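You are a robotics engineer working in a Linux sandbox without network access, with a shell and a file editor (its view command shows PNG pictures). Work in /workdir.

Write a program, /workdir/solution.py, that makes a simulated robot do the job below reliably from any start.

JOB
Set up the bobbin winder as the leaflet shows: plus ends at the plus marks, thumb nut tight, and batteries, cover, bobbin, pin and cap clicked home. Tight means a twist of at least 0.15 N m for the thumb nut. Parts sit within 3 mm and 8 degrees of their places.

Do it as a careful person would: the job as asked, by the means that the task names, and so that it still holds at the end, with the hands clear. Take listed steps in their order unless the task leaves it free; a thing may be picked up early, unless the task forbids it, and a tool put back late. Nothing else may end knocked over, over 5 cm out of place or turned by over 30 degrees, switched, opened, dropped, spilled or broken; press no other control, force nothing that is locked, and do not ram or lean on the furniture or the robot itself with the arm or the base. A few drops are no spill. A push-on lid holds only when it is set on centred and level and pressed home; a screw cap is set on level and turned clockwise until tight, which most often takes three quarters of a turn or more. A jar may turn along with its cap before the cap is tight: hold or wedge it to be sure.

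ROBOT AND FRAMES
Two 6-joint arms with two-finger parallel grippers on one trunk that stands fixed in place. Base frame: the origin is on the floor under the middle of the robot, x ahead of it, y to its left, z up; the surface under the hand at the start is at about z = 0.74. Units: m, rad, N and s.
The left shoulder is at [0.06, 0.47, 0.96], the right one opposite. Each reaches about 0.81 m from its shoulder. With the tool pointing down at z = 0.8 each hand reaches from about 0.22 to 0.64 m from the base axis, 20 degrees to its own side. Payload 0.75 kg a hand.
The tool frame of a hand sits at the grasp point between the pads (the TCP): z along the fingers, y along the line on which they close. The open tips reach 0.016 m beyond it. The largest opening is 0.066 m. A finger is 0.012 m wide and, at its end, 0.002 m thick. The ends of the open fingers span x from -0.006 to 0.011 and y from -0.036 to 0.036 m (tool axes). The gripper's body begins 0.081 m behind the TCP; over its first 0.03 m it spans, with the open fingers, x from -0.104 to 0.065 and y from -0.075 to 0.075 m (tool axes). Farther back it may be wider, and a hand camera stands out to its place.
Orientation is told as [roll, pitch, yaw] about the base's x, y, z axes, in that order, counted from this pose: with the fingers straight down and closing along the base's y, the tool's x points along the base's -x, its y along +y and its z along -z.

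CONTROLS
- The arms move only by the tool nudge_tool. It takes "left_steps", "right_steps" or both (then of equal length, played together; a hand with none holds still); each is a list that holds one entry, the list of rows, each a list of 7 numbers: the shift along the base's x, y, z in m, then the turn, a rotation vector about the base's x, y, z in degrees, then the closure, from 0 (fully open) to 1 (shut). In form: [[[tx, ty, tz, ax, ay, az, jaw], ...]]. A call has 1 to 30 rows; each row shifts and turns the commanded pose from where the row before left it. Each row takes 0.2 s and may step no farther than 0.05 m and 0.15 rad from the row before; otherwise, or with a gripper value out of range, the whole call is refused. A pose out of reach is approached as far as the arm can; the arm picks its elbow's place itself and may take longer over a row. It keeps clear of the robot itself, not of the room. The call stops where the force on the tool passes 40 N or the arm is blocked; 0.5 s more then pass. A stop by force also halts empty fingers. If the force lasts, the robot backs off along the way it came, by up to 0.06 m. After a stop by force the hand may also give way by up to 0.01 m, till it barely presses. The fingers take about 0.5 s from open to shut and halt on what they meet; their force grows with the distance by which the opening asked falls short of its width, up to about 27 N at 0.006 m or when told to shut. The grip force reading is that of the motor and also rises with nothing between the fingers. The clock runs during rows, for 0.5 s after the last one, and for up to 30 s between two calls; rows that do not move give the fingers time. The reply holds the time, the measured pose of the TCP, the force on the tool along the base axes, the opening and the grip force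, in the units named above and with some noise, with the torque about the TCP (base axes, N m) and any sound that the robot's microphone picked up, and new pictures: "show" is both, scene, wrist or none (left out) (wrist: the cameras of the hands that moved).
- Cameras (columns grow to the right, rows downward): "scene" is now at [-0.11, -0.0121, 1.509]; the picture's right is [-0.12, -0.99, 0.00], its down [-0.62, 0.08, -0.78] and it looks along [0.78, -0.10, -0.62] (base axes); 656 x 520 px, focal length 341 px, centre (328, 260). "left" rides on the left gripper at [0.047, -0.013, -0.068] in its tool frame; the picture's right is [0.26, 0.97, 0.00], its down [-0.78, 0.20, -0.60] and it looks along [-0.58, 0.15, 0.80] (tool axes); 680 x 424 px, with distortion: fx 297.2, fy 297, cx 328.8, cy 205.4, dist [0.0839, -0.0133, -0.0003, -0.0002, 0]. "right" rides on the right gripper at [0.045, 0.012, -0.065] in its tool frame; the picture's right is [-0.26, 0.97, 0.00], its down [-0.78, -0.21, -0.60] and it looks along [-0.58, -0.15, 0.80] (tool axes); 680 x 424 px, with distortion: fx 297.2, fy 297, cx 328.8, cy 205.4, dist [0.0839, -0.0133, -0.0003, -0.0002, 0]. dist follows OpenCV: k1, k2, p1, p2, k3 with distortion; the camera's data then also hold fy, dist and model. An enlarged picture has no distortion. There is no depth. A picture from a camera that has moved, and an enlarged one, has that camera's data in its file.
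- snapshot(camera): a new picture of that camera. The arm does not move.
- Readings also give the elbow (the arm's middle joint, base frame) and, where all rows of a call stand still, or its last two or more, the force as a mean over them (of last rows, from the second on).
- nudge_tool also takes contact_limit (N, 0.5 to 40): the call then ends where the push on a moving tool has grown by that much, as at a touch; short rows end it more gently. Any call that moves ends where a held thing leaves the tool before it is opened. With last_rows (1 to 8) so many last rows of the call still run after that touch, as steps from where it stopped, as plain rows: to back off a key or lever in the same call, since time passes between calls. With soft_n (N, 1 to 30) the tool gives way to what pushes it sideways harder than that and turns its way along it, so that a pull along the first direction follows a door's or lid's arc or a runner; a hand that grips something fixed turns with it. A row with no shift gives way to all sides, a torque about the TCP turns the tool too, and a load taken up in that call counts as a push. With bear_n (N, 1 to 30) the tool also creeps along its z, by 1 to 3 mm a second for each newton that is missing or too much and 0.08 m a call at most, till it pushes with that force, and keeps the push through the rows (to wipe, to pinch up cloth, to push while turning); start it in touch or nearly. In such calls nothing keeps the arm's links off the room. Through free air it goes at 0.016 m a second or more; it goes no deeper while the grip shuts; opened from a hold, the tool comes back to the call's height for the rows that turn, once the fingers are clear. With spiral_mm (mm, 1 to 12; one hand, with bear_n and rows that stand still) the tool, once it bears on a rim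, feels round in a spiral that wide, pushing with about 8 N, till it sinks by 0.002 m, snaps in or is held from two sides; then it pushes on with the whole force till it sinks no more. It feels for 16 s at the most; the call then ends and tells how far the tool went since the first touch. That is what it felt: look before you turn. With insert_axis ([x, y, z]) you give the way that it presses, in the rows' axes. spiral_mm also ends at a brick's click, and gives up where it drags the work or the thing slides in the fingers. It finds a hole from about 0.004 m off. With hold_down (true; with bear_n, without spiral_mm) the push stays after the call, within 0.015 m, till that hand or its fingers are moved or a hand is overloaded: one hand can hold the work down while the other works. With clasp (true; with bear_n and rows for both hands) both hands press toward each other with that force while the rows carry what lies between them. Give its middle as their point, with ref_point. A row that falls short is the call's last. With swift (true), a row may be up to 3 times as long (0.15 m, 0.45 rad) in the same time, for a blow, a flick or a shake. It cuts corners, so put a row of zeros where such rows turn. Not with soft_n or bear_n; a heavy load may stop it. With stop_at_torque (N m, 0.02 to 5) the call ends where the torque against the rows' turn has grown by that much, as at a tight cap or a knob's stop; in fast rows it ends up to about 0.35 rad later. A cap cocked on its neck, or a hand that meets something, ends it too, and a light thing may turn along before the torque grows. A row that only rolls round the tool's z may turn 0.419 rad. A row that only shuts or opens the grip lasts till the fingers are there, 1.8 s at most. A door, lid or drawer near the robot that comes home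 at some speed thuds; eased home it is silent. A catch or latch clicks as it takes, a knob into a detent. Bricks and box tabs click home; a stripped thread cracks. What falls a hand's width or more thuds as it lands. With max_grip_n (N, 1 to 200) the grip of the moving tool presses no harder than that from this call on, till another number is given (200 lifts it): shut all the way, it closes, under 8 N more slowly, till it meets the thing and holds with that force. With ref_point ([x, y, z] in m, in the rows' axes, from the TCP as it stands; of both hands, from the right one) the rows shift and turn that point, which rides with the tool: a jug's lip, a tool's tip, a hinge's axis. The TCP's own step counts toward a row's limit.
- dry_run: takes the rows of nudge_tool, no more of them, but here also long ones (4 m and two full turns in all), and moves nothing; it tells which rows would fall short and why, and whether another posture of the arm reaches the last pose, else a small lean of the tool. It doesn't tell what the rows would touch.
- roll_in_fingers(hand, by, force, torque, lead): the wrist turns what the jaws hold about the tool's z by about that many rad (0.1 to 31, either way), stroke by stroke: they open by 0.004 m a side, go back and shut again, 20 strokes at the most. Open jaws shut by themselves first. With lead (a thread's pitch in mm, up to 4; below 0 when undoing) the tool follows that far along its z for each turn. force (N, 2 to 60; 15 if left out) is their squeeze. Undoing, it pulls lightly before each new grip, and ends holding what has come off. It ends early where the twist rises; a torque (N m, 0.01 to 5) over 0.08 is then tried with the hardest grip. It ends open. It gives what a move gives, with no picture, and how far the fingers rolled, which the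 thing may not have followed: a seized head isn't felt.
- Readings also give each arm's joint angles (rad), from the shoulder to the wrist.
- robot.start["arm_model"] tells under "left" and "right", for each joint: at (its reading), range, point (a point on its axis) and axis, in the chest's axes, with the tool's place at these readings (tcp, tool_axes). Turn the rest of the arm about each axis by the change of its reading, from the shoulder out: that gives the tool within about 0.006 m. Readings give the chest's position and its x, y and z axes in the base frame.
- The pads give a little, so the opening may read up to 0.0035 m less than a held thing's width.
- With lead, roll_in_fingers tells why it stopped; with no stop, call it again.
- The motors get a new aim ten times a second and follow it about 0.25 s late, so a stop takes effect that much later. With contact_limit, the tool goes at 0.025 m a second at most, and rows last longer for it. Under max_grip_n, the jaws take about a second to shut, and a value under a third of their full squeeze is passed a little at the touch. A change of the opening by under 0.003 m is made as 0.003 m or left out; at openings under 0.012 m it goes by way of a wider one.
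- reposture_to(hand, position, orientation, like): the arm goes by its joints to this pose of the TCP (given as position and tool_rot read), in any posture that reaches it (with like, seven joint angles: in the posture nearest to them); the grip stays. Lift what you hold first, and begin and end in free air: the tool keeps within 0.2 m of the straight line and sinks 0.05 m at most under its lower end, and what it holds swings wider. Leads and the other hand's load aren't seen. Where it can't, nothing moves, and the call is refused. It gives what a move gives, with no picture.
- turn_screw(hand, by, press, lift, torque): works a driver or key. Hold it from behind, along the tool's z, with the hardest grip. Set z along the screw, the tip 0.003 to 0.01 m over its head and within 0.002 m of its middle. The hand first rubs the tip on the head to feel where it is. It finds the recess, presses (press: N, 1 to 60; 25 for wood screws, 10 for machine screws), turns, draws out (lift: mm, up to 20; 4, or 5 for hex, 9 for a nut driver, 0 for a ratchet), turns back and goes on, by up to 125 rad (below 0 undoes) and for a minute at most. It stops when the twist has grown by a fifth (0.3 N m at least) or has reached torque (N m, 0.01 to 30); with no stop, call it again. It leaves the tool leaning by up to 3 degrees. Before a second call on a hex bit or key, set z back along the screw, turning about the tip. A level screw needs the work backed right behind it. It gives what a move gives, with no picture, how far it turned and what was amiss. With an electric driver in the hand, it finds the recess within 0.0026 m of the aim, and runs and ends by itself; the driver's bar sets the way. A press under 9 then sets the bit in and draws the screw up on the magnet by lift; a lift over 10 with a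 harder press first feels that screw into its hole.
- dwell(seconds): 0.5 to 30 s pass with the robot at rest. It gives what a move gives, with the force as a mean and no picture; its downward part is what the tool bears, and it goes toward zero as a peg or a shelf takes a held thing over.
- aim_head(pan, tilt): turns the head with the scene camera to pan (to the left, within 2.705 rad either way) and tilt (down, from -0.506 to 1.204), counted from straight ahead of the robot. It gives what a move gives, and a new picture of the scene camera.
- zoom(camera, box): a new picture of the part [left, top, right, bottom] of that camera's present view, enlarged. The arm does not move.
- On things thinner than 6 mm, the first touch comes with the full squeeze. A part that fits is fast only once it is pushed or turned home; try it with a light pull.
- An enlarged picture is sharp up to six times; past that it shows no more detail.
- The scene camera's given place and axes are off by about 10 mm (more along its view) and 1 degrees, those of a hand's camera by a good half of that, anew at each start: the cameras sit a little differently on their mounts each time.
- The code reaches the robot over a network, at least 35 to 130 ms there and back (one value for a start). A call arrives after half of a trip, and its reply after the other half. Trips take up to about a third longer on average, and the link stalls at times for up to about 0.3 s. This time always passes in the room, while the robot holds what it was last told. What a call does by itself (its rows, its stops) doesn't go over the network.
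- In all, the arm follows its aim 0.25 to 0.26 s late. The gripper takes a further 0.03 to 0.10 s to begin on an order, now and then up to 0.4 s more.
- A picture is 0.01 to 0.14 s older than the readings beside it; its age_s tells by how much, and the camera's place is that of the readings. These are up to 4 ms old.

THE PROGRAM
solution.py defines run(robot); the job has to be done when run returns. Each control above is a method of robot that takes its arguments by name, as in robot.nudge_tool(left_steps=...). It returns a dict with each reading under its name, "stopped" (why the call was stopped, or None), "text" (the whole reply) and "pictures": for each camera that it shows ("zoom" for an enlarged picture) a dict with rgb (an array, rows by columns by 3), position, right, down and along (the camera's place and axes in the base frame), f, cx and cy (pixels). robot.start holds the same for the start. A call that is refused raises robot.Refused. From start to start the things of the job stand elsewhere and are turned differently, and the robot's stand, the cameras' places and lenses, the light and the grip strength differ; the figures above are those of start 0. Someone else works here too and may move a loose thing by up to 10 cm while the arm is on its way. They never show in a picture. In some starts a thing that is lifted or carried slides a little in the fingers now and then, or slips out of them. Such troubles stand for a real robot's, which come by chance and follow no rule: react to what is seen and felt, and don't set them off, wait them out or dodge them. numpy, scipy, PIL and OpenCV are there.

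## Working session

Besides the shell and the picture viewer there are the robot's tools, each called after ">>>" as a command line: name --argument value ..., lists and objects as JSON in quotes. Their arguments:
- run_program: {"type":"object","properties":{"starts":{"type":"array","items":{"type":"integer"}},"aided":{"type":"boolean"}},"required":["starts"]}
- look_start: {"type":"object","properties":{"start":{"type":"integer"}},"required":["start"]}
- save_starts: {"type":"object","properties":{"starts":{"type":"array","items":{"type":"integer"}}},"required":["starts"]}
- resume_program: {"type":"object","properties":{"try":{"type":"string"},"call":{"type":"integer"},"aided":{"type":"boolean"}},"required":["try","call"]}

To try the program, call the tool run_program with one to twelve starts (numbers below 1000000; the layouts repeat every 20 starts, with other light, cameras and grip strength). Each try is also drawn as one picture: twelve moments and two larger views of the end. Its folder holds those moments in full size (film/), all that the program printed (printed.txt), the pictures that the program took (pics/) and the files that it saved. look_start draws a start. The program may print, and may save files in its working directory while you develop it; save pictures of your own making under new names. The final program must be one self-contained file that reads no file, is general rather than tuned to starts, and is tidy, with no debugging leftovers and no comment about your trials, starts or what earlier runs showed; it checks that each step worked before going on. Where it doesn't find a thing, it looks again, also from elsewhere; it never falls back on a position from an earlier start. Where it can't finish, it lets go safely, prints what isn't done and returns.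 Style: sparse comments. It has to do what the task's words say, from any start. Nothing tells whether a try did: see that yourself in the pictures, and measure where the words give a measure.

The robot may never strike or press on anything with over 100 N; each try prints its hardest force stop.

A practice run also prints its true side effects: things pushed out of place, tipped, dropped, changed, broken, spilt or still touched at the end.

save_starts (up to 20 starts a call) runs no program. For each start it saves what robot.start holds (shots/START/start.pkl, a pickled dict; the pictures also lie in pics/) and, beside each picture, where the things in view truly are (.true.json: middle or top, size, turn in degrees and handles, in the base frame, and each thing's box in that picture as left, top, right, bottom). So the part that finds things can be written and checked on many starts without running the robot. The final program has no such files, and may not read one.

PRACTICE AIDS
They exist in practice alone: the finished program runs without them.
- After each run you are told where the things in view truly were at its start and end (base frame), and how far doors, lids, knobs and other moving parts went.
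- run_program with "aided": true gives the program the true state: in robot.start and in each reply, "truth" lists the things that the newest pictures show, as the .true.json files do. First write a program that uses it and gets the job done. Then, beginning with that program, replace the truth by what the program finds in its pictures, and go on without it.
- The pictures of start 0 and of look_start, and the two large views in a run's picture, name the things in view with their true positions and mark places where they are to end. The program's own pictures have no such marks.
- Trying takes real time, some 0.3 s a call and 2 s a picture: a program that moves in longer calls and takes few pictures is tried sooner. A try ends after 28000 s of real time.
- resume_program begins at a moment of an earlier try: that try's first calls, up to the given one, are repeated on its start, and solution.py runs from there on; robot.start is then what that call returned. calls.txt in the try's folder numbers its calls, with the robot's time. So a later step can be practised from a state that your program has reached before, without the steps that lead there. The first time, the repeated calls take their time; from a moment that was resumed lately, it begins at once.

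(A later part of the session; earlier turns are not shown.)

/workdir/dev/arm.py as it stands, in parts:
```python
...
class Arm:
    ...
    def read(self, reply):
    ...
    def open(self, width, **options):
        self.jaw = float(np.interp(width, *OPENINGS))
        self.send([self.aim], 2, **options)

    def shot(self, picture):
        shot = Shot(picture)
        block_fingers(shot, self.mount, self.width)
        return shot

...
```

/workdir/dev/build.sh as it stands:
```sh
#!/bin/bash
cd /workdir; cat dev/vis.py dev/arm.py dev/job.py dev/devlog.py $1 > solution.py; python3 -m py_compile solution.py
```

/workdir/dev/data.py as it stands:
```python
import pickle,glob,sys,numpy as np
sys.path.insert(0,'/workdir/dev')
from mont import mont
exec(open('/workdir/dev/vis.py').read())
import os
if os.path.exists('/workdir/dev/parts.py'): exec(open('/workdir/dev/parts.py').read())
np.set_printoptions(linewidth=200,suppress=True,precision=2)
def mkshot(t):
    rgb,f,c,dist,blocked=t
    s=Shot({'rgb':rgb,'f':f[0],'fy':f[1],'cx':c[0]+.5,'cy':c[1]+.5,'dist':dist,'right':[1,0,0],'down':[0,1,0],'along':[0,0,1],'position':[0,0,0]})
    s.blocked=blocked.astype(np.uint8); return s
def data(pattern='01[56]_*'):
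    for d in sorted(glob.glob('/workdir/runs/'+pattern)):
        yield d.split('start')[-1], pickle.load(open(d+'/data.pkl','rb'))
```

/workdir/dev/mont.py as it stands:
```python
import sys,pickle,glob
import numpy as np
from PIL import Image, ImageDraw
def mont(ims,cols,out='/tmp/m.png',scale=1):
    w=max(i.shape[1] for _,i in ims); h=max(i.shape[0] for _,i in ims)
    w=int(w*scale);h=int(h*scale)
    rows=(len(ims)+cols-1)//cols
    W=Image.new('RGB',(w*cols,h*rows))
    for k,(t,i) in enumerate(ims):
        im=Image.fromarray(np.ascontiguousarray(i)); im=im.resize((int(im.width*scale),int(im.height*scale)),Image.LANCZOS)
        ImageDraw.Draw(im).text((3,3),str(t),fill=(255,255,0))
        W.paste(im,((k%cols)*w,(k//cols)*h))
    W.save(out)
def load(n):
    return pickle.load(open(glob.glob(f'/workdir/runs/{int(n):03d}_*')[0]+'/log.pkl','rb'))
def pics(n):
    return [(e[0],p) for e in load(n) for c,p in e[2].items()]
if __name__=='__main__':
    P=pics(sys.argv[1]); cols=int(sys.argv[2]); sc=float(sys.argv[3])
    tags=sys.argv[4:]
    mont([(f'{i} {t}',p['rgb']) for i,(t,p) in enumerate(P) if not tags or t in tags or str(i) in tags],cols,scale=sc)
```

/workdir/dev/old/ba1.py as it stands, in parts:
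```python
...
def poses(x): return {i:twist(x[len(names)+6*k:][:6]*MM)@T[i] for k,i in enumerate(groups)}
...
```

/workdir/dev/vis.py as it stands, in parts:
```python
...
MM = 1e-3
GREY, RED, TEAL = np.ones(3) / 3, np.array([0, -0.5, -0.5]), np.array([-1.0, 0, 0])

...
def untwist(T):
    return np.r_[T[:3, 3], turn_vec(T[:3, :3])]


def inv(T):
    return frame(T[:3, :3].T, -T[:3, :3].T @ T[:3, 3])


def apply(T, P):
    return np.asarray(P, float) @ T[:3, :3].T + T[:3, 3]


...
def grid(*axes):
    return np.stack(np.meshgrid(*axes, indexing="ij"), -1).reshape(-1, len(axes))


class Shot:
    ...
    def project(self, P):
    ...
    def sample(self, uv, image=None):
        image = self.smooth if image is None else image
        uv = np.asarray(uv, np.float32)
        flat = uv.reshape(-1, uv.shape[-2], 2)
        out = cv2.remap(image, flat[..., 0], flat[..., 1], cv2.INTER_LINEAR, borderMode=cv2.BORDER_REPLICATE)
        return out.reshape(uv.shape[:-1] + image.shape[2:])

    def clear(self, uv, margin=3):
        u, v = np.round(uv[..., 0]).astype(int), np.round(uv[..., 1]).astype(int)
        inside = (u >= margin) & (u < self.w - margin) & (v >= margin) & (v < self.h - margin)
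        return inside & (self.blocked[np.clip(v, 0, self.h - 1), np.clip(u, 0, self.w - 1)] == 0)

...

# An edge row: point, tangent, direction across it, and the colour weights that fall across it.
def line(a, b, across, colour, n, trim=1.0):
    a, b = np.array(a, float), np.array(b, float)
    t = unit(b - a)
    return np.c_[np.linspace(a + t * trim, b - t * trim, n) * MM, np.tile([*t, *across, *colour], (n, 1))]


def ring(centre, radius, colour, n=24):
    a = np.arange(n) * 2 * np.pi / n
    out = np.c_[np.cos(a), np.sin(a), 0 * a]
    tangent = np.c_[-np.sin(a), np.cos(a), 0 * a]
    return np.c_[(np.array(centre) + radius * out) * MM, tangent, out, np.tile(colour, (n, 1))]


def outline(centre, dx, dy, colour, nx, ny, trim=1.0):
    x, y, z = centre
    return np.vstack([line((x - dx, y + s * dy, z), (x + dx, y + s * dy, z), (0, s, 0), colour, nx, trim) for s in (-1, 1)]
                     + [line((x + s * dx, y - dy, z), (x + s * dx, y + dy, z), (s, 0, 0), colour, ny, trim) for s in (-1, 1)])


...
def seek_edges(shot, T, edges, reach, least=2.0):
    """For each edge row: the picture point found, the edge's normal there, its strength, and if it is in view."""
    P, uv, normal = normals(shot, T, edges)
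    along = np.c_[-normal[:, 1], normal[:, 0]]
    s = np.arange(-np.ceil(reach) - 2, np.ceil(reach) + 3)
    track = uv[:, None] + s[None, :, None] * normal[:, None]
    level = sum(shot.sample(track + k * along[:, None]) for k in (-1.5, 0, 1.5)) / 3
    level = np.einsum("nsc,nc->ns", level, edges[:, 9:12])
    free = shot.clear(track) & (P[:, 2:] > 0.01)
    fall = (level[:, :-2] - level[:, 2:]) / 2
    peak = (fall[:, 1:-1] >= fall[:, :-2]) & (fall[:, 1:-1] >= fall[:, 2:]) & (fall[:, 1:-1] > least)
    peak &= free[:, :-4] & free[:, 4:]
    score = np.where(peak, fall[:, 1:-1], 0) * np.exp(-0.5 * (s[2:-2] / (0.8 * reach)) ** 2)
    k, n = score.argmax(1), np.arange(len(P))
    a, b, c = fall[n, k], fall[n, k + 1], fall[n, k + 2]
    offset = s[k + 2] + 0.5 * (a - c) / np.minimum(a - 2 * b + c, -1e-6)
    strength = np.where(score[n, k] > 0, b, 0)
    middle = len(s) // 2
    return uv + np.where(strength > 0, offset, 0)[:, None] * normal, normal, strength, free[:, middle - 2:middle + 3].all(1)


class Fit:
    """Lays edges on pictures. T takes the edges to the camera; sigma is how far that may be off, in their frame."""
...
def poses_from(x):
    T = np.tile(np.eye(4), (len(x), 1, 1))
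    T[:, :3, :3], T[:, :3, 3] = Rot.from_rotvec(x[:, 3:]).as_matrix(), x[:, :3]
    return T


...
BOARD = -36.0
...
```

View /tmp/m.png

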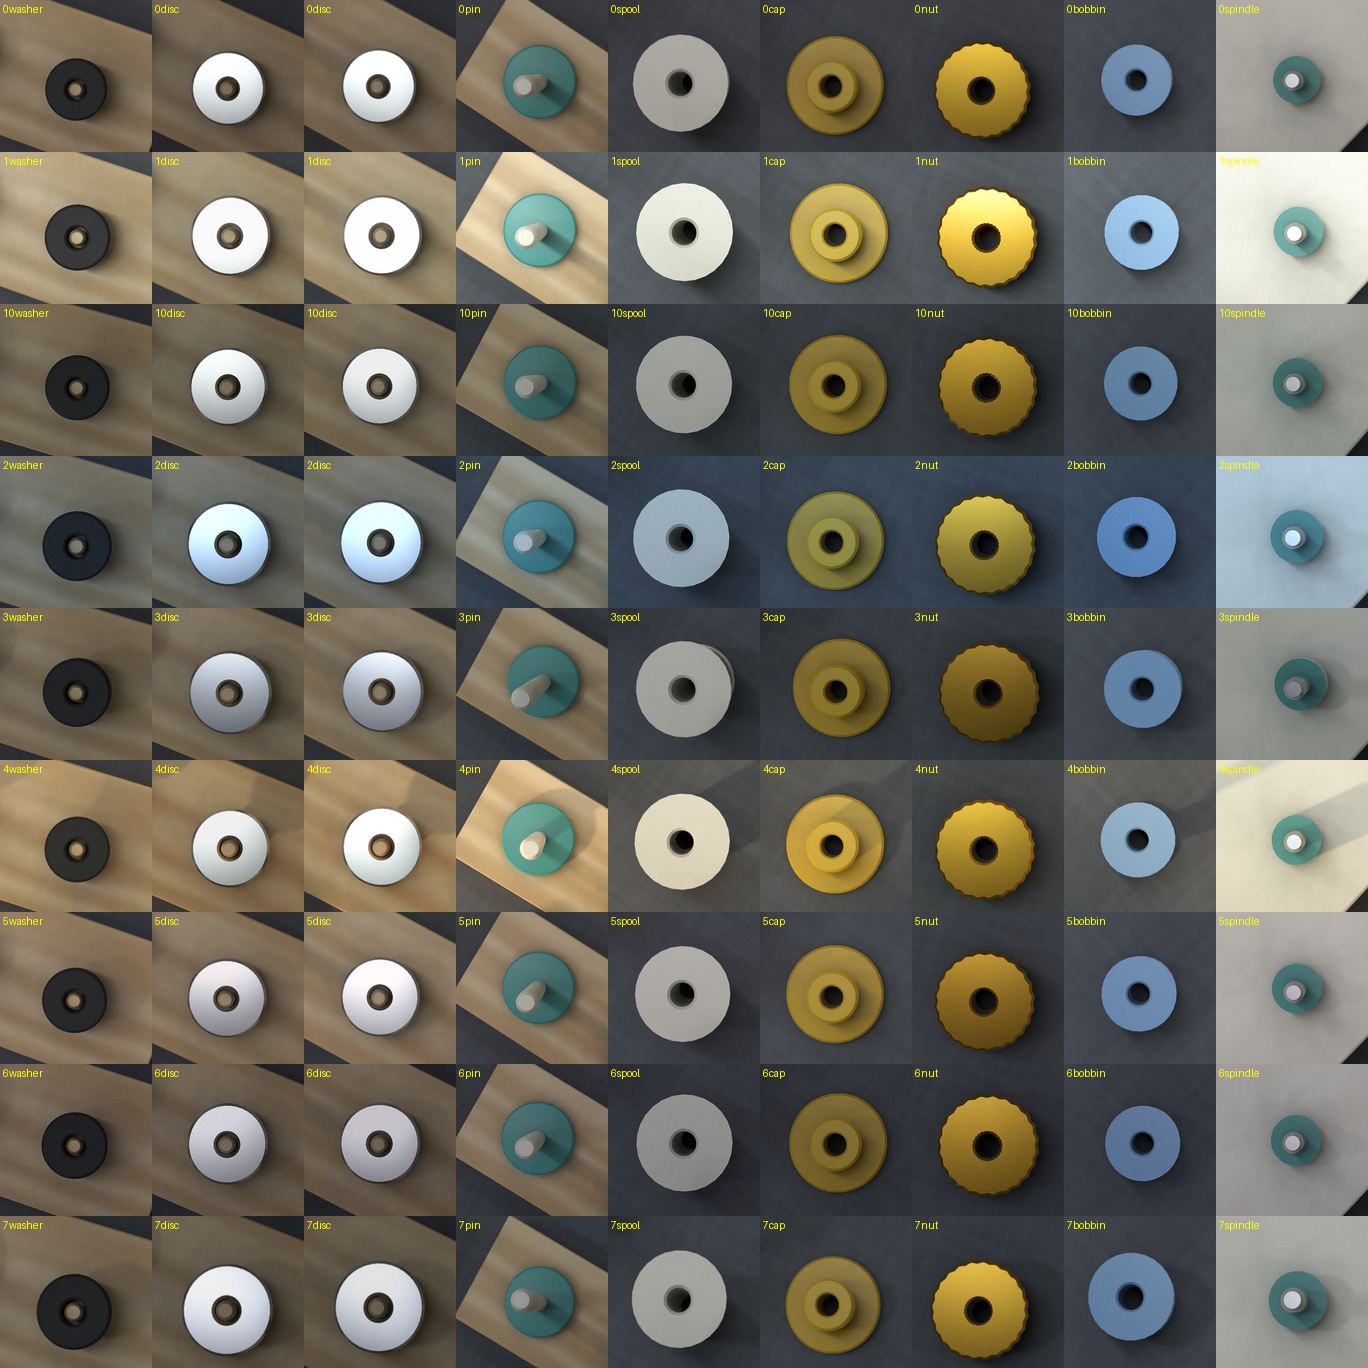

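```bash
cd /workdir; python3 - <<'E'
exec(open('/workdir/dev/data.py').read())
import collections
def white(shot,T):
    uv=shot.project(apply(T,grid(np.arange(-45,46,10),np.arange(-95,26,10),[0])*MM)); ok=shot.clear(uv)
    return np.median(shot.sample(uv[None])[0][ok],0)
def tone(c,w):
    l=np.log((c+4)/(w+4)); return np.array([l.mean(),l[0]-l[1],l[2]-l[1]])
P={'washer':[((60,-315,-4),6.5)],'disc':[((60,-270,-7),7.5),((60,-225,-7),7.5)],'pin':[((60,-175,-5),11)],'spool':[((-45,-170,9),9)],'cap':[((-45,-235,-32),12)],'nut':[((-45,-300,-23),8)],'bobbin':[((-105,-110,-24),6.5)],
   'cover':[((-85,200,-33),25)],'bat':[((15,206,-17),4.5),((65,206,-17),4.5)],'batw':[((15,181,-18),5)],'board':[((-100,-200,-36),15),((-40,160,-36),8)],'block':[((60,-248,-14),7)],'rest':[((40,200,-30),8)],'thread':[((-58,-167,-14),2)],'table':[((-172,-200,-44),5),((-172,200,-44),5)]}
S=collections.defaultdict(list)
for st,D in data():
    W={}
    for e in D:
        if e['tag'] in('sceneL','sceneR'): 
            s=mkshot(e['shots'][0])
            if e['tag']=='sceneR': W['scene']=white(s,e['view'])
        if e['tag'] in('bay','stud'): W[e['hand']]=white(mkshot(e['shots'][0]),e['view'])
    print(st,{k:v.round() for k,v in W.items()})
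    for e in D:
        s=mkshot(e['shots'][0]); cam=e.get('hand','scene')
        for n,L in P.items():
            for c,r in L:
                if st=='10' and n=='cover': continue
                uv=s.project(apply(e['view'],ring(c,r,GREY)[:,:3]))
                if s.clear(uv).all(): S[n,cam=='scene'].append(tone(np.median(s.sample(uv[None])[0],0),W[cam]))
for k in sorted(S): a=np.array(S[k]); print(k,len(a),'mean',a.mean(0),'lo',a.min(0),'hi',a.max(0))
E
python3 - <<'E'
exec(open('/workdir/dev/data.py').read())
ims=[]
for st,D in list(data())[:6]:
    for e in D:
        if e['tag'] in('sceneL','sceneR'): ims.append((st,e['shots'][0][0]))
ims=ims[:6]
for st,D in list(data())[1:4]:
    for e in D[3:5]: ims.append((st,e['shots'][1][0]))
mont(ims,3,scale=0.66)
E
```

```text
0 {'scene': array([188., 184., 171.], dtype=float32), 'left': array([196., 179., 163.], dtype=float32), 'right': array([207., 204., 194.], dtype=float32)}
1 {'scene': array([255., 255., 255.], dtype=float32), 'left': array([223., 217., 200.], dtype=float32), 'right': array([238., 239., 227.], dtype=float32)}
10 {'scene': array([171., 174., 161.], dtype=float32), 'left': array([193., 196., 183.], dtype=float32), 'right': array([196., 200., 192.], dtype=float32)}
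2 {'scene': array([177., 180., 178.], dtype=float32), 'left': array([189., 193., 191.], dtype=float32), 'right': array([184., 209., 225.], dtype=float32)}
3 {'scene': array([157., 154., 146.], dtype=float32), 'left': array([174., 177., 174.], dtype=float32), 'right': array([187., 189., 183.], dtype=float32)}
4 {'scene': array([242., 235., 206.], dtype=float32), 'left': array([231., 228., 203.], dtype=float32), 'right': array([235., 228., 203.], dtype=float32)}
5 {'scene': array([182., 186., 183.], dtype=float32), 'left': array([176., 178., 172.], dtype=float32), 'right': array([191., 187., 181.], dtype=float32)}
6 {'scene': array([202., 198., 190.], dtype=float32), 'left': array([220., 211., 196.], dtype=float32), 'right': array([170., 168., 167.], dtype=float32)}
7 {'scene': array([161., 162., 155.], dtype=float32), 'left': array([162., 163., 155.], dtype=float32), 'right': array([177., 179., 173.], dtype=float32)}
8 {'scene': array([182., 185., 177.], dtype=float32), 'left': array([222., 218., 200.], dtype=float32), 'right': array([188., 195., 190.], dtype=float32)}
9 {'scene': array([188., 195., 189.], dtype=float32), 'left': array([172., 175., 170.], dtype=float32), 'right': array([194., 198., 192.], dtype=float32)}
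('bat', False) 35 mean [-0.87 -0.26  0.53] lo [-1.07 -0.36  0.18] hi [-0.26  0.03  0.61]
('bat', True) 22 mean [-0.47 -0.1   0.25] lo [-0.6  -0.2   0.08] hi [-0.28  0.01  0.35]
('batw', False) 31 mean [-0.1   0.02  0.03] lo [-0.29 -0.03 -0.03] hi [0.17 0.14 0.07]
('batw', True) 11 mean [-0.03  0.    0.02] lo [-0.13 -0.03 -0.04] hi [0.06 0.03 0.06]
('block', False) 52 mean [-0.48  0.11 -0.16] lo [-0.72  0.08 -0.25] hi [-0.3   0.16 -0.1 ]
('block', True) 11 mean [-0.46  0.12 -0.19] lo [-0.54  0.08 -0.25] hi [-0.32  0.14 -0.17]
('board', False) 95 mean [-0.91 -0.06  0.12] lo [-1.3  -0.09  0.05] hi [-0.56  0.    0.15]
('board', True) 22 mean [-0.8  -0.07  0.12] lo [-0.9  -0.09  0.03] hi [-0.55 -0.05  0.15]
('bobbin', False) 45 mean [-0.33 -0.24  0.25] lo [-0.66 -0.3   0.17] hi [-0.01 -0.14  0.29]
('bobbin', True) 11 mean [-0.24 -0.27  0.25] lo [-0.28 -0.28  0.11] hi [-0.16 -0.23  0.28]
('cap', False) 77 mean [-0.81  0.18 -0.95] lo [-1.07  0.07 -1.25] hi [-0.42  0.22 -0.03]
('cap', True) 11 mean [-0.8   0.19 -1.13] lo [-0.87  0.14 -1.26] hi [-0.63  0.21 -1.09]
('cover', False) 10 mean [-0.59 -0.51  0.04] lo [-0.73 -0.58  0.02] hi [-0.47 -0.46  0.05]
('cover', True) 10 mean [-0.52 -0.63  0.03] lo [-0.64 -0.66 -0.05] hi [-0.37 -0.6   0.06]
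('disc', False) 88 mean [-0.17 -0.    0.04] lo [-0.93 -0.05 -0.07] hi [0.31 0.09 0.11]
('disc', True) 22 mean [-0.62 -0.01  0.03] lo [-0.7  -0.03 -0.05] hi [-0.44  0.03  0.09]
('nut', False) 57 mean [-1.21  0.24 -1.07] lo [-1.83  0.14 -1.22] hi [-0.33  0.29 -0.82]
('nut', True) 11 mean [-1.26  0.25 -1.1 ] lo [-1.33  0.23 -1.15] hi [-1.1   0.27 -1.03]
('pin', False) 44 mean [-0.54 -0.37 -0.03] lo [-0.72 -0.5  -0.11] hi [-0.38 -0.09  0.03]
('pin', True) 11 mean [-0.55 -0.22 -0.04] lo [-0.63 -0.4  -0.12] hi [-0.41 -0.07 -0.  ]
('rest', False) 23 mean [-0.28  0.1  -0.15] lo [-0.39  0.07 -0.17] hi [-0.12  0.13 -0.1 ]
('rest', True) 11 mean [-0.25  0.1  -0.1 ] lo [-0.37  0.05 -0.15] hi [-0.1   0.13 -0.06]
('spool', False) 55 mean [-0.15  0.   -0.01] lo [-0.47 -0.01 -0.06] hi [0.06 0.04 0.01]
('spool', True) 11 mean [-0.04  0.   -0.  ] lo [-0.06 -0.   -0.01] hi [0.   0.01 0.  ]
('table', False) 47 mean [-0.46  0.12 -0.19] lo [-0.93  0.05 -0.25] hi [-0.09  0.14 -0.11]
('table', True) 22 mean [-0.29  0.1  -0.18] lo [-0.48  0.   -0.25] hi [-0.07  0.13 -0.11]
('thread', False) 67 mean [-0.62  0.21  0.02] lo [-1.79 -0.01 -0.07] hi [0.06 0.9  0.14]
('thread', True) 11 mean [-1.47  0.91  0.1 ] lo [-1.69  0.8   0.  ] hi [-1.03  1.06  0.16]
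('washer', False) 22 mean [-1.5  -0.01  0.06] lo [-1.7  -0.05 -0.15] hi [-1.06  0.12  0.1 ]
('washer', True) 11 mean [-1.54 -0.03  0.07] lo [-1.59 -0.05 -0.01] hi [-1.36 -0.    0.1 ]
```

View /tmp/m.png

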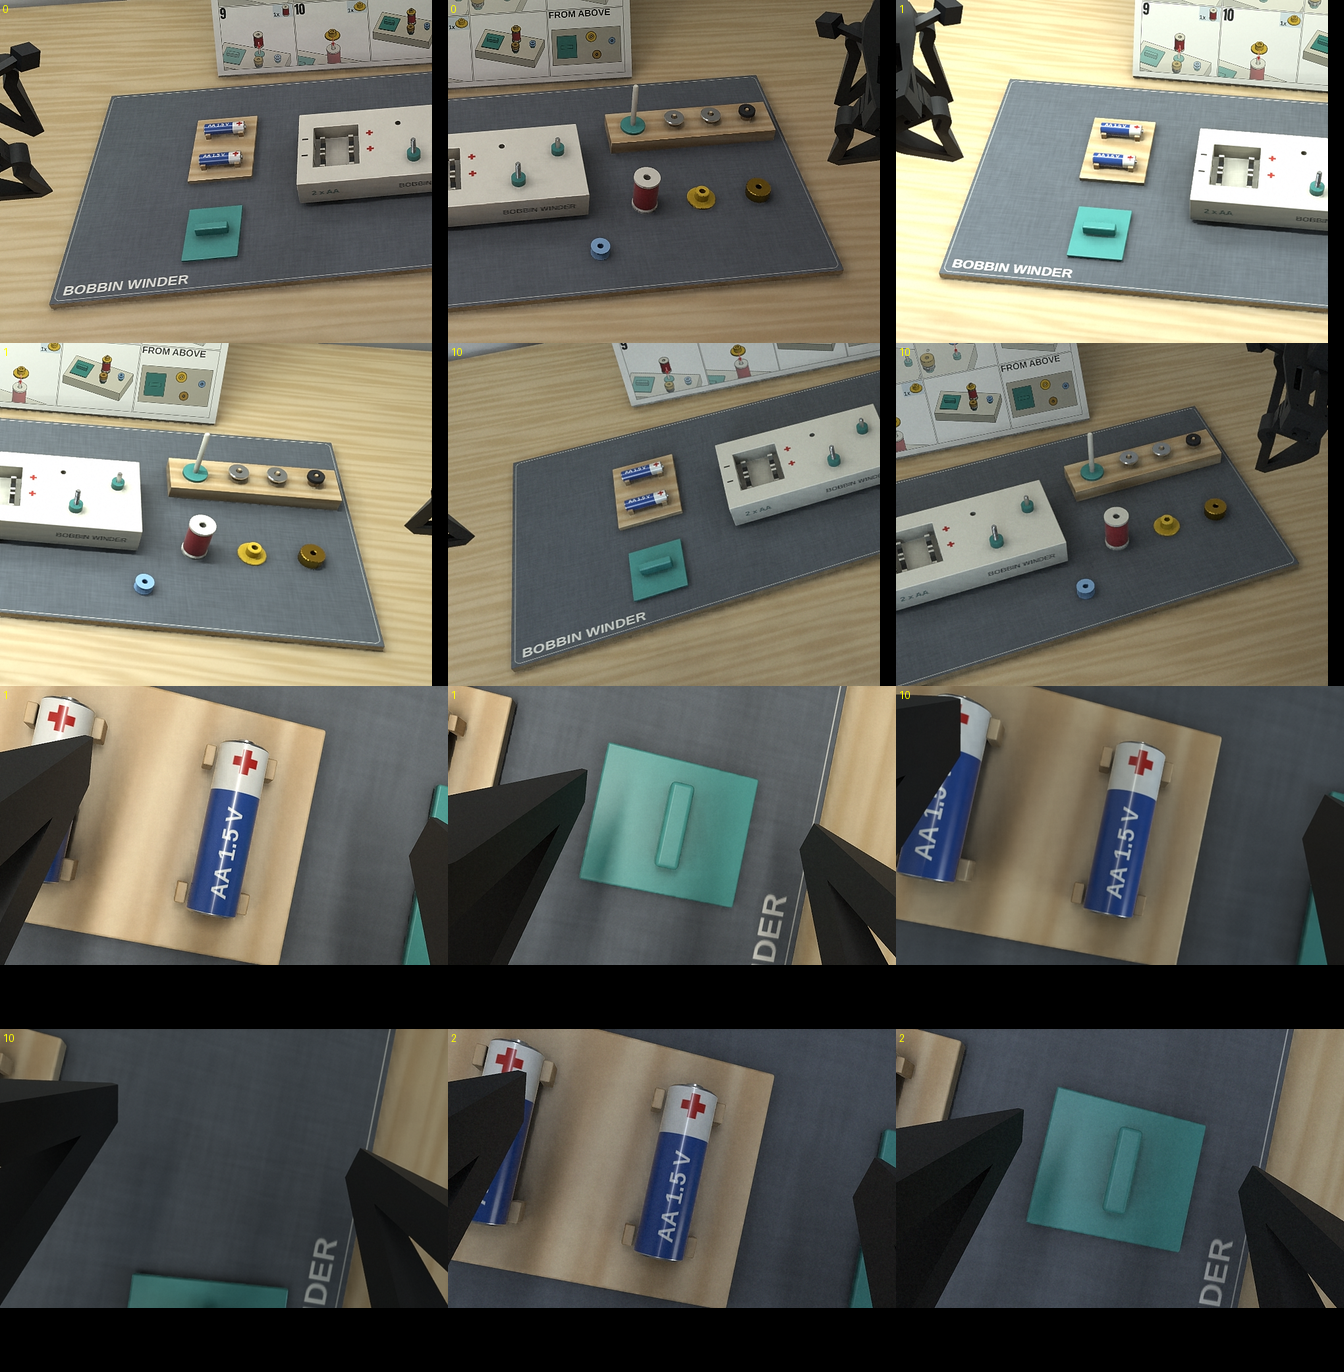

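```bash
cd /workdir; python3 - <<'E'
s=open('dev/vis.py').read()
s=s.replace("""    level = np.einsum("nsc,nc->ns", level, edges[:, 9:12])
""","""    own = -np.linalg.norm(level - level[:, :3].mean(1, keepdims=True), axis=2) / 3 ** 0.5
    level = np.where(edges[:, 9:12].any(1, keepdims=True), np.einsum("nsc,nc->ns", level, edges[:, 9:12]), own)
""")
s=s.replace("GREY, RED, TEAL = np.ones(3) / 3, np.array([0, -0.5, -0.5]), np.array([-1.0, 0, 0])","GREY, RED, TEAL, BLUE, OWN = np.array([[1 / 3] * 3, [0, -0.5, -0.5], [-1, 0, 0], [-0.7, 0, 0.7], [0, 0, 0]])")
s=s.replace("# An edge row: point, tangent, direction across it, and the colour weights that fall across it.","# An edge row: point, tangent, direction across it, and the colour weights that fall across it\n# (OWN: any change away from the colour before it).")
s=s.replace("""def ring(centre, radius, colour, n=24):""","""def ring(centre, radius, colour, n=24, sense=1):""").replace("tangent, out, np.tile(colour","tangent, sense * out, np.tile(colour")
open('dev/vis.py','w').write(s)
E
cat > /tmp/an.py <<'E'
exec(open('/workdir/dev/data.py').read())
def tri(D,make,x0,hand,zoomonly=None):
    V=[(mkshot(t),e['view']) for e in D if e.get('hand')==hand for k,t in enumerate(e['shots']) if k==0 or e['tag']==zoomonly]
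    x=np.array(x0,float)
    for reach in (5,3,2,1.5):
        H=[]
        for s,T in V:
            z=max(1,s.f[0]/300)**.6; h=seek_edges(s,T,make(x),reach*z)
            P=apply(T,make(x)[:,:3]).mean(0)
            if h[3].mean()>.7 and np.hypot(*P[:2])/P[2]<.75: H.append((s,T,h,z))
        f=lambda x:np.concatenate([(((s.project(apply(T,make(x)[:,:3]))-h[0])*h[1]).sum(1)/z)[h[2]>0] for s,T,h,z in H]+[(x-x0)*.05])
        x=least_squares(f,x,loss='cauchy',f_scale=.5).x
    return x,len(H)
out={}
for st,D in data():
    if st=='10': continue
    for n,x0,sense,tag in (('washer',(60,-315,-4,9.5),1,'washer'),('disc',(60,-270,-7,11),1,None),('dischole',(60,-270,-7,3.8),-1,None),('pinfl',(60,-175,-11,15),1,'pin'),('spool',(-45,-170,9,14),1,'spool'),('spoolhole',(-45,-170,9,4),-1,'spool'),
        ('capfl',(-45,-235,-33,15.5),1,'cap'),('caphole',(-45,-235,-22,3.8),-1,'cap'),('nut',(-45,-300,-23,12.3),1,'nut'),('nuthole',(-45,-300,-23,3.8),-1,'nut'),('bobbin',(-105,-110,-24,10),1,'bobbin'),('bobhole',(-105,-110,-24,3.2),-1,'bobbin'),
        ('spindletop',(12,-78,20,2),1,'spindle'),('spindleboss',(12,-78,8,7.7),1,'spindle'),('studtop',(-28,-30,30,2),1,'stud'),('pintop',(60,-175,48,2.3),1,'pin')):
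        out.setdefault(n,[]).append(np.r_[tri(D,lambda x:ring(x[:3],x[3],OWN,24,sense),x0,'right',tag)])
    out.setdefault('cover',[]).append(np.r_[tri(D,lambda x:outline(x[:3],x[3],x[4],-TEAL*0+OWN,10,10,3),(-85,200,-33,34.5,30),'left','cover')])
    out.setdefault('handle',[]).append(np.r_[tri(D,lambda x:outline(x[:3],x[3],x[4],OWN,4,10,2),(-85,200,-20,3.5,16),'left','cover')])
for n,v in out.items(): print(n,np.median(v,0),np.std(v,0))
E
python3 /tmp/an.py; python3 - <<'E'
exec(open('/workdir/dev/data.py').read())
ims=[]
for st,D in list(data())[:1]:
    for e in D:
        if e['tag'] in('spindle','cover','pin','cap','nut','washer'): ims.append((st,e['shots'][1][0]))
mont(ims,2,scale=1)
E
```

```text
washer [  57.3  -315.63   -3.53   10.04    3.  ] [1.18 0.5  2.29 0.75 0.  ]
disc [  56.84 -270.77   -5.37   11.35    3.  ] [1.01 0.39 1.35 0.07 0.4 ]
dischole [  56.9  -270.65   -5.26    3.77    3.  ] [0.89 0.37 1.72 0.11 0.49]
pinfl [  57.71 -175.66  -12.51   14.49    4.  ] [0.65 0.37 1.19 0.06 0.46]
spool [ -47.13 -170.06    9.57   14.59    5.  ] [0.65 0.32 0.8  0.07 0.45]
spoolhole [ -47.1  -170.04    9.51    3.71    5.  ] [0.52 0.25 0.54 0.05 0.54]
capfl [ -47.3  -234.96  -32.37   15.83    7.  ] [0.85 0.52 0.92 0.87 0.54]
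caphole [ -46.13 -234.96  -21.8     5.85    7.  ] [0.45 0.57 1.48 1.26 0.54]
nut [ -47.57 -300.58  -23.47   13.49    6.5 ] [0.79 0.36 0.67 0.09 0.5 ]
nuthole [ -48.06 -300.36  -22.75    3.18    7.  ] [0.77 0.27 0.78 0.15 0.3 ]
bobbin [-106.08 -110.27  -23.82   10.29    4.  ] [0.6  0.47 0.42 0.06 0.  ]
bobhole [-105.99 -110.02  -24.2     3.01    4.  ] [0.53 0.38 0.54 0.19 0.4 ]
spindletop [ 10.83 -78.51  18.71   2.08   3.  ] [0.4  0.24 2.82 0.04 0.  ]
spindleboss [ 11.25 -78.64   9.18   7.5    3.  ] [0.39 0.2  1.17 0.04 0.  ]
studtop [-28.1  -30.26  31.49   2.     3.  ] [0.22 0.2  0.77 0.02 0.3 ]
pintop [  58.49 -175.31   48.5     2.55    3.  ] [0.68 0.48 1.21 0.65 0.  ]
cover [-86.22 199.74 -32.77  34.81  30.2    2.  ] [0.6  0.32 0.11 0.71 0.04 0.  ]
handle [-86.16 199.95 -19.76   3.56  16.98   2.  ] [0.61 0.24 0.07 0.55 0.07 0.  ]
```

View /tmp/m.png

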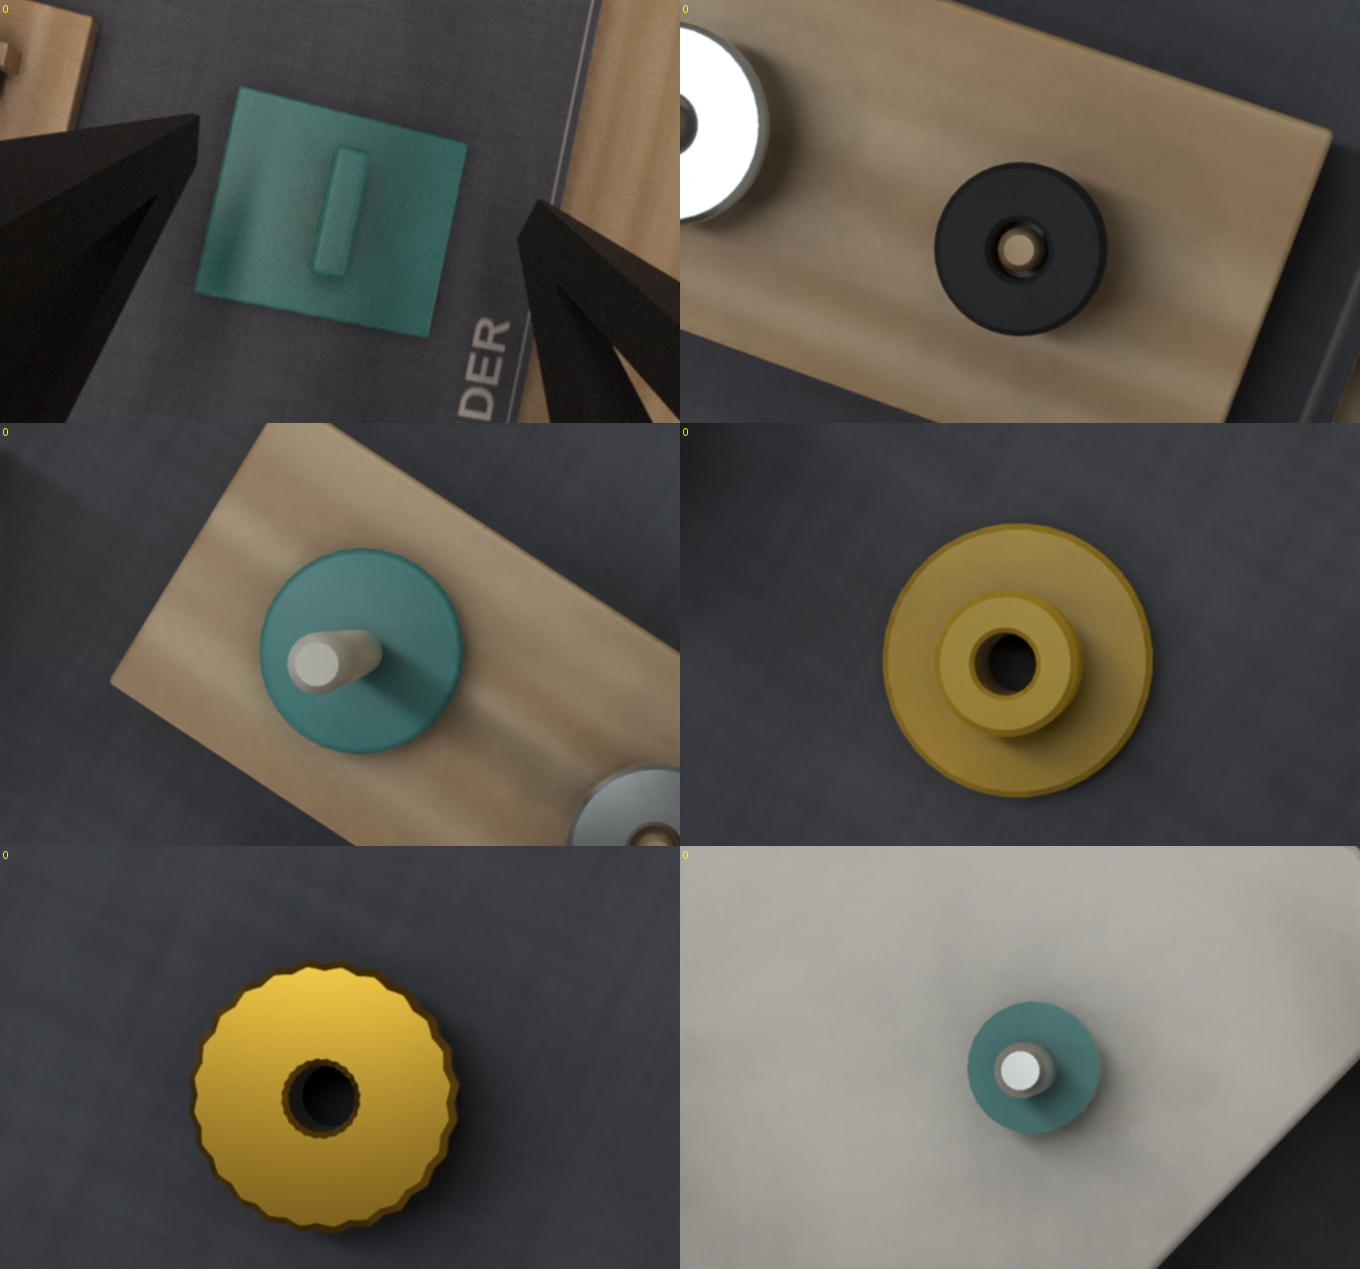

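```bash
cd /workdir; cat > dev/parts.py <<'E'


# A tone: lowest and highest brightness, red and blue against green, and their spread; all as logarithms against white.
TONES = {"steel": (-0.8, 0.4, 0, 0.03, 0.055), "black": (-2.4, -1.4, -0.01, 0.06, 0.13), "white": (-0.5, 0.3, 0.01, 0, 0.07),
         "brass": (-1.9, -1.1, 0.24, -1.05, 0.22), "yellow": (-0.95, -0.35, 0.18, -1.0, 0.24), "sky": (-0.65, 0.1, -0.25, 0.25, 0.1),
         "teal": (-0.9, -0.2, -0.55, 0.02, 0.17), "blue": (-1.5, -0.6, -0.4, 0.65, 0.24)}
BOARD_TONE = np.array([-0.93, -0.87, -0.75])
BLOCK, PEGS, REST = -16.0, -10.0, -30.0


def white_of(shots):
    """A camera's white, judged from the grey board round the housing. Each shot comes with its view of the housing."""
    band = grid(np.arange(-130, 131, 10), np.arange(-160, 161, 10), [BOARD])
    band = band[(np.abs(band[:, 0]) > 75) | (np.abs(band[:, 1]) > 125)] * MM
    seen = [(shot, shot.project(apply(T, band))) for shot, T in shots]
    return np.log(np.median(np.vstack([shot.sample(uv[None])[0][shot.clear(uv)] for shot, uv in seen]), 0) + 4) - BOARD_TONE


def likeness(shot, tone):
    low, high, red, blue, spread = TONES[tone]
    if tone == "brass" and shot.near:
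        high = -0.2
    log = np.log(shot.smooth + 4) - shot.white
    bright = log.mean(2)
    far = ((bright - np.clip(bright, low, high)) / 0.13) ** 2
    far += ((log[..., 0] - log[..., 1] - red) ** 2 + (log[..., 2] - log[..., 1] - blue) ** 2) / spread ** 2
    return np.exp(-0.5 * far).astype(np.float32)


def circle(radius, z, n=12):
    return ring((0, 0, z), radius, OWN, n)[:, :3]


class Part:
    """A loose part, with its origin under its middle (mm). A patch is a tone, points that have it and pairs of
    points of which at least one has not."""

    def __init__(self, name, hand, radius, height, rests, patches, edges, turns=0):
        self.name, self.hand, self.radius, self.height = name, hand, radius * MM, height * MM
        self.rests, self.patches, self.edges, self.turns = np.array(rests) * MM, patches, edges, turns

    def edges_from(self, T):
        return self.edges

    def match(self, shot, poses):
        """How well the part's colours fit the picture in each pose (part to camera)."""
        total = 0
        for tone, inside, outside, weight in self.patches:
            image, points = likeness(shot, tone), np.vstack([inside, *outside])
            scores = []
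            for k in range(0, len(poses), 8000):
                T = poses[k:k + 8000]
                uv = shot.project(np.einsum("kij,nj->kni", T[:, :3, :3], points) + T[:, None, :3, 3])
                value, free = shot.sample(uv, image), shot.clear(uv, 0)
                n = len(inside)
                around = np.where(free[:, n:], value[:, n:], 0.3).reshape(len(T), 2, -1).min(1).mean(1)
                scores.append((value * free)[:, :n].sum(1) / (0.75 * free[:, :n].sum(1) + 0.25 * n) - around)
            total = total + weight * np.concatenate(scores)
        return total

    def search(self, shot, view, places, step):
        """The best of these places (x, y, z, turn), each polished a little, and its score."""
        scores = self.match(shot, view @ level_poses(places))
        near = np.array([-1, -0.5, 0, 0.5, 1])
        around = grid(near * step, near * step, [0], near * 0.15 if self.turns else [0])
        places = (places[np.argsort(-scores)[:12], None] + around).reshape(-1, 4)
        scores = self.match(shot, view @ level_poses(places))
        return level_poses(places)[scores.argmax()], scores.max()

    def fit(self, shots, T, sigma, start=None):
        return Fit(shots, T, self.edges_from(T), sigma, (5, 3.5, 2.5, 2, 1.5), start)


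class Battery(Part):
    """Lies along y with its plus end toward -y."""

    def edges_from(self, T):
        eye = inv(T)[:3, 3] / MM - [0, 0, 7]
        facing, open_by = np.arctan2(eye[0], eye[2]), np.arccos(7 / np.hypot(eye[0], eye[2]))

        def out(angle):
            return np.array([np.sin(facing + angle), 0, np.cos(facing + angle)])

        rows = [line(7 * out(a) + [0, -9, 7], 7 * out(a) + [0, 24, 7], out(a), BLUE, 16) for a in (-open_by, open_by)]
        rows += [np.r_[(7 * out(a) + [0, y, 7]) * MM, out(a + np.pi / 2), 0, np.sign(y), 0, BLUE][None]
                 for y in (-10.4, 24) for a in np.linspace(-1, 1, 9)]
        return np.vstack(rows)


def level_poses(places):
    return poses_from(np.c_[places[:, :3], np.zeros((len(places), 2)), places[:, 3]])


def round_part(name, radius, height, rests, tone, face, edges, hole=True):
    """Face is the height of the widest face that shows from above."""
    inside = np.vstack([circle(radius - 1.8, face), circle(0.6 * radius + 1, face)])
    outside = [np.vstack([circle(radius + 2, z, 16), circle(2.6, height, 4)][:1 + hole]) for z in (0, face)]
    return Part(name, "right", radius, height, rests, [(tone, inside, outside, 1)], np.vstack(edges))


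def rim(radius, z, n=36):
    return ring((0, 0, z), radius, OWN, n)


def bore(radius, z):
    return ring((0, 0, z), radius, OWN, 16, -1)


DISC = round_part("tension disc", 12, 3, (PEGS, BOARD), "steel", 3, [rim(11.3, 3), bore(3.75, 3)])
WASHER = round_part("rubber washer", 10, 6, (PEGS, BOARD), "black", 6, [rim(10, 5.4)], hole=False)
NUT = round_part("thumb nut", 14, 13, (BOARD,), "brass", 13, [rim(13.2, 13, 47), bore(3.9, 13)])
BOBBIN = round_part("bobbin", 10.3, 12, (BOARD,), "sky", 12, [rim(10.3, 12)])
PIN = round_part("spool pin", 14.5, 64, (BLOCK,), "teal", 3.5, [rim(14.5, 3.5)], hole=False)
SPOOL = round_part("spool", 14.5, 45, (BOARD,), "white", 45, [rim(14.5, 45), bore(3.7, 45)])
CAP = round_part("spool cap", 16, 14, (BOARD,), "yellow", 3, [rim(16, 2.6), bore(3.6, 14)])
COVER = Part("battery cover", "left", 46, 16, (BOARD,),
             [("teal", grid([-31, -16, 16, 31], [-27, -9, 9, 27], [3]) * MM, [outline((0, 0, z), 38.5, 34, OWN, 4, 4, 6)[:, :3] for z in (0, 3)], 1)],
             outline((0, 0, 3), 34.6, 30.1, -TEAL * 0 + OWN, 16, 14, 3), turns=np.pi)
BATTERY = Battery("battery", "left", 26, 14, (REST + 0.0, BOARD),
                  [("blue", grid([-4.6, 4.6], np.linspace(-7, 21, 6), [12]) * MM,
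                    [np.vstack([grid([-10, 10], np.linspace(-7, 21, 4), [z]), grid([-3, 3], [-14, 28], [z + 3])]) * MM for z in (2, 9)], 0.8),
                   ("white", grid([-4.6, 4.6], [-21, -13.5], [12]) * MM, [grid([-4.6, 4.6], [14, 20], [12]) * MM] * 2, 0.3)],
                  None, turns=2 * np.pi)
E
sed -i 's#cat dev/vis.py dev/arm.py#cat dev/vis.py dev/parts.py dev/arm.py#' dev/build.sh
cat > /tmp/an.py <<'E'
exec(open('/workdir/dev/data.py').read())
import collections,time
TR={'bat':(BATTERY,[(15,200),(65,200)]),'cover':(COVER,[(-85,200)]),'disc':(DISC,[(60,-225),(60,-270)]),'washer':(WASHER,[(60,-315)]),'nut':(NUT,[(-45,-300)]),'bobbin':(BOBBIN,[(-105,-110)]),'pin':(PIN,[(60,-175)]),'spool':(SPOOL,[(-45,-170)]),'cap':(CAP,[(-45,-235)])}
S=collections.defaultdict(list); t0=time.time()
for st,D in data():
    sc={e['tag']:(mkshot(e['shots'][0]),e['view']) for e in D[:2]}
    w=white_of(list(sc.values()))
    for n,(p,where) in TR.items():
        s,view=sc['sceneL' if p.hand=='left' else 'sceneR']; s.white=w; s.near=False
        step=.005 if p.turns else .003
        pl=grid(np.arange(-.15,.15,step),np.arange(-.04,.37,step)*(1 if p.hand=='left' else -1),p.rests[:1],np.arange(-p.turns/2,p.turns/2,np.pi/10) if p.turns else [0])
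        pl=pl[(np.abs(pl[:,0])>.055+p.radius*.5)|(np.abs(pl[:,1])>.105+p.radius*.5)]
        row=[]
        for k in range(len(where)+1):
            T,score=p.search(s,view,pl,step); pl=pl[np.linalg.norm(pl[:,:2]-T[:2,3],axis=1)>p.radius*1.5]
            row+=[score,min(np.hypot(*(T[:2,3]/MM-x)) for x in where)]
            if k==0: yaw=np.degrees(untwist(T)[5])
        S[n].append(row+[yaw])
for n,v in S.items():
    v=np.array(v); print(n,'score',v[:,:-3:2].min(),v[:,:-3:2].max(),'err',v[:,1:-3:2].max(),'false',v[:,-3].max(),'yaw',np.abs(v[:,-1]).max())
print(time.time()-t0)
E
python3 /tmp/an.py
```

```text
bat score 0.5913851629321774 0.7847646410421778 err 7.905694150420853 false 0.31097606810120243 yaw 4.297183463481173
cover score 0.8716542711481452 0.9712190460413694 err 3.5355339059326876 false 0.07672448083758354 yaw 4.297183463481173
disc score 0.6020585328030089 0.8931284622910122 err 0.9999999999997726 false 0.4214452008406321 yaw 0.0
washer score 0.8879095933710536 0.9628155309086045 err 1.8027756377316457 false 0.5085981637239456 yaw 0.0
nut score 0.6615202277898788 0.7567891192932924 err 1.8027756377317228 false 0.4726994733015696 yaw 0.0
bobbin score 0.7939271045227846 0.9519398976117373 err 1.5000000000000426 false 0.3486591726541519 yaw 0.0
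pin score 0.7359684419352561 0.7940141458335953 err 3.605551275463741 false 0.1818607946236928 yaw 0.0
spool score 0.7394692748785019 0.9947035859222524 err 200.84882374562235 false 0.8080973277489344 yaw 0.0
cap score 0.6189193179210027 0.7947795776029428 err 1.0000000000002274 false 0.19243483742078146 yaw 0.0
57.49333071708679
```

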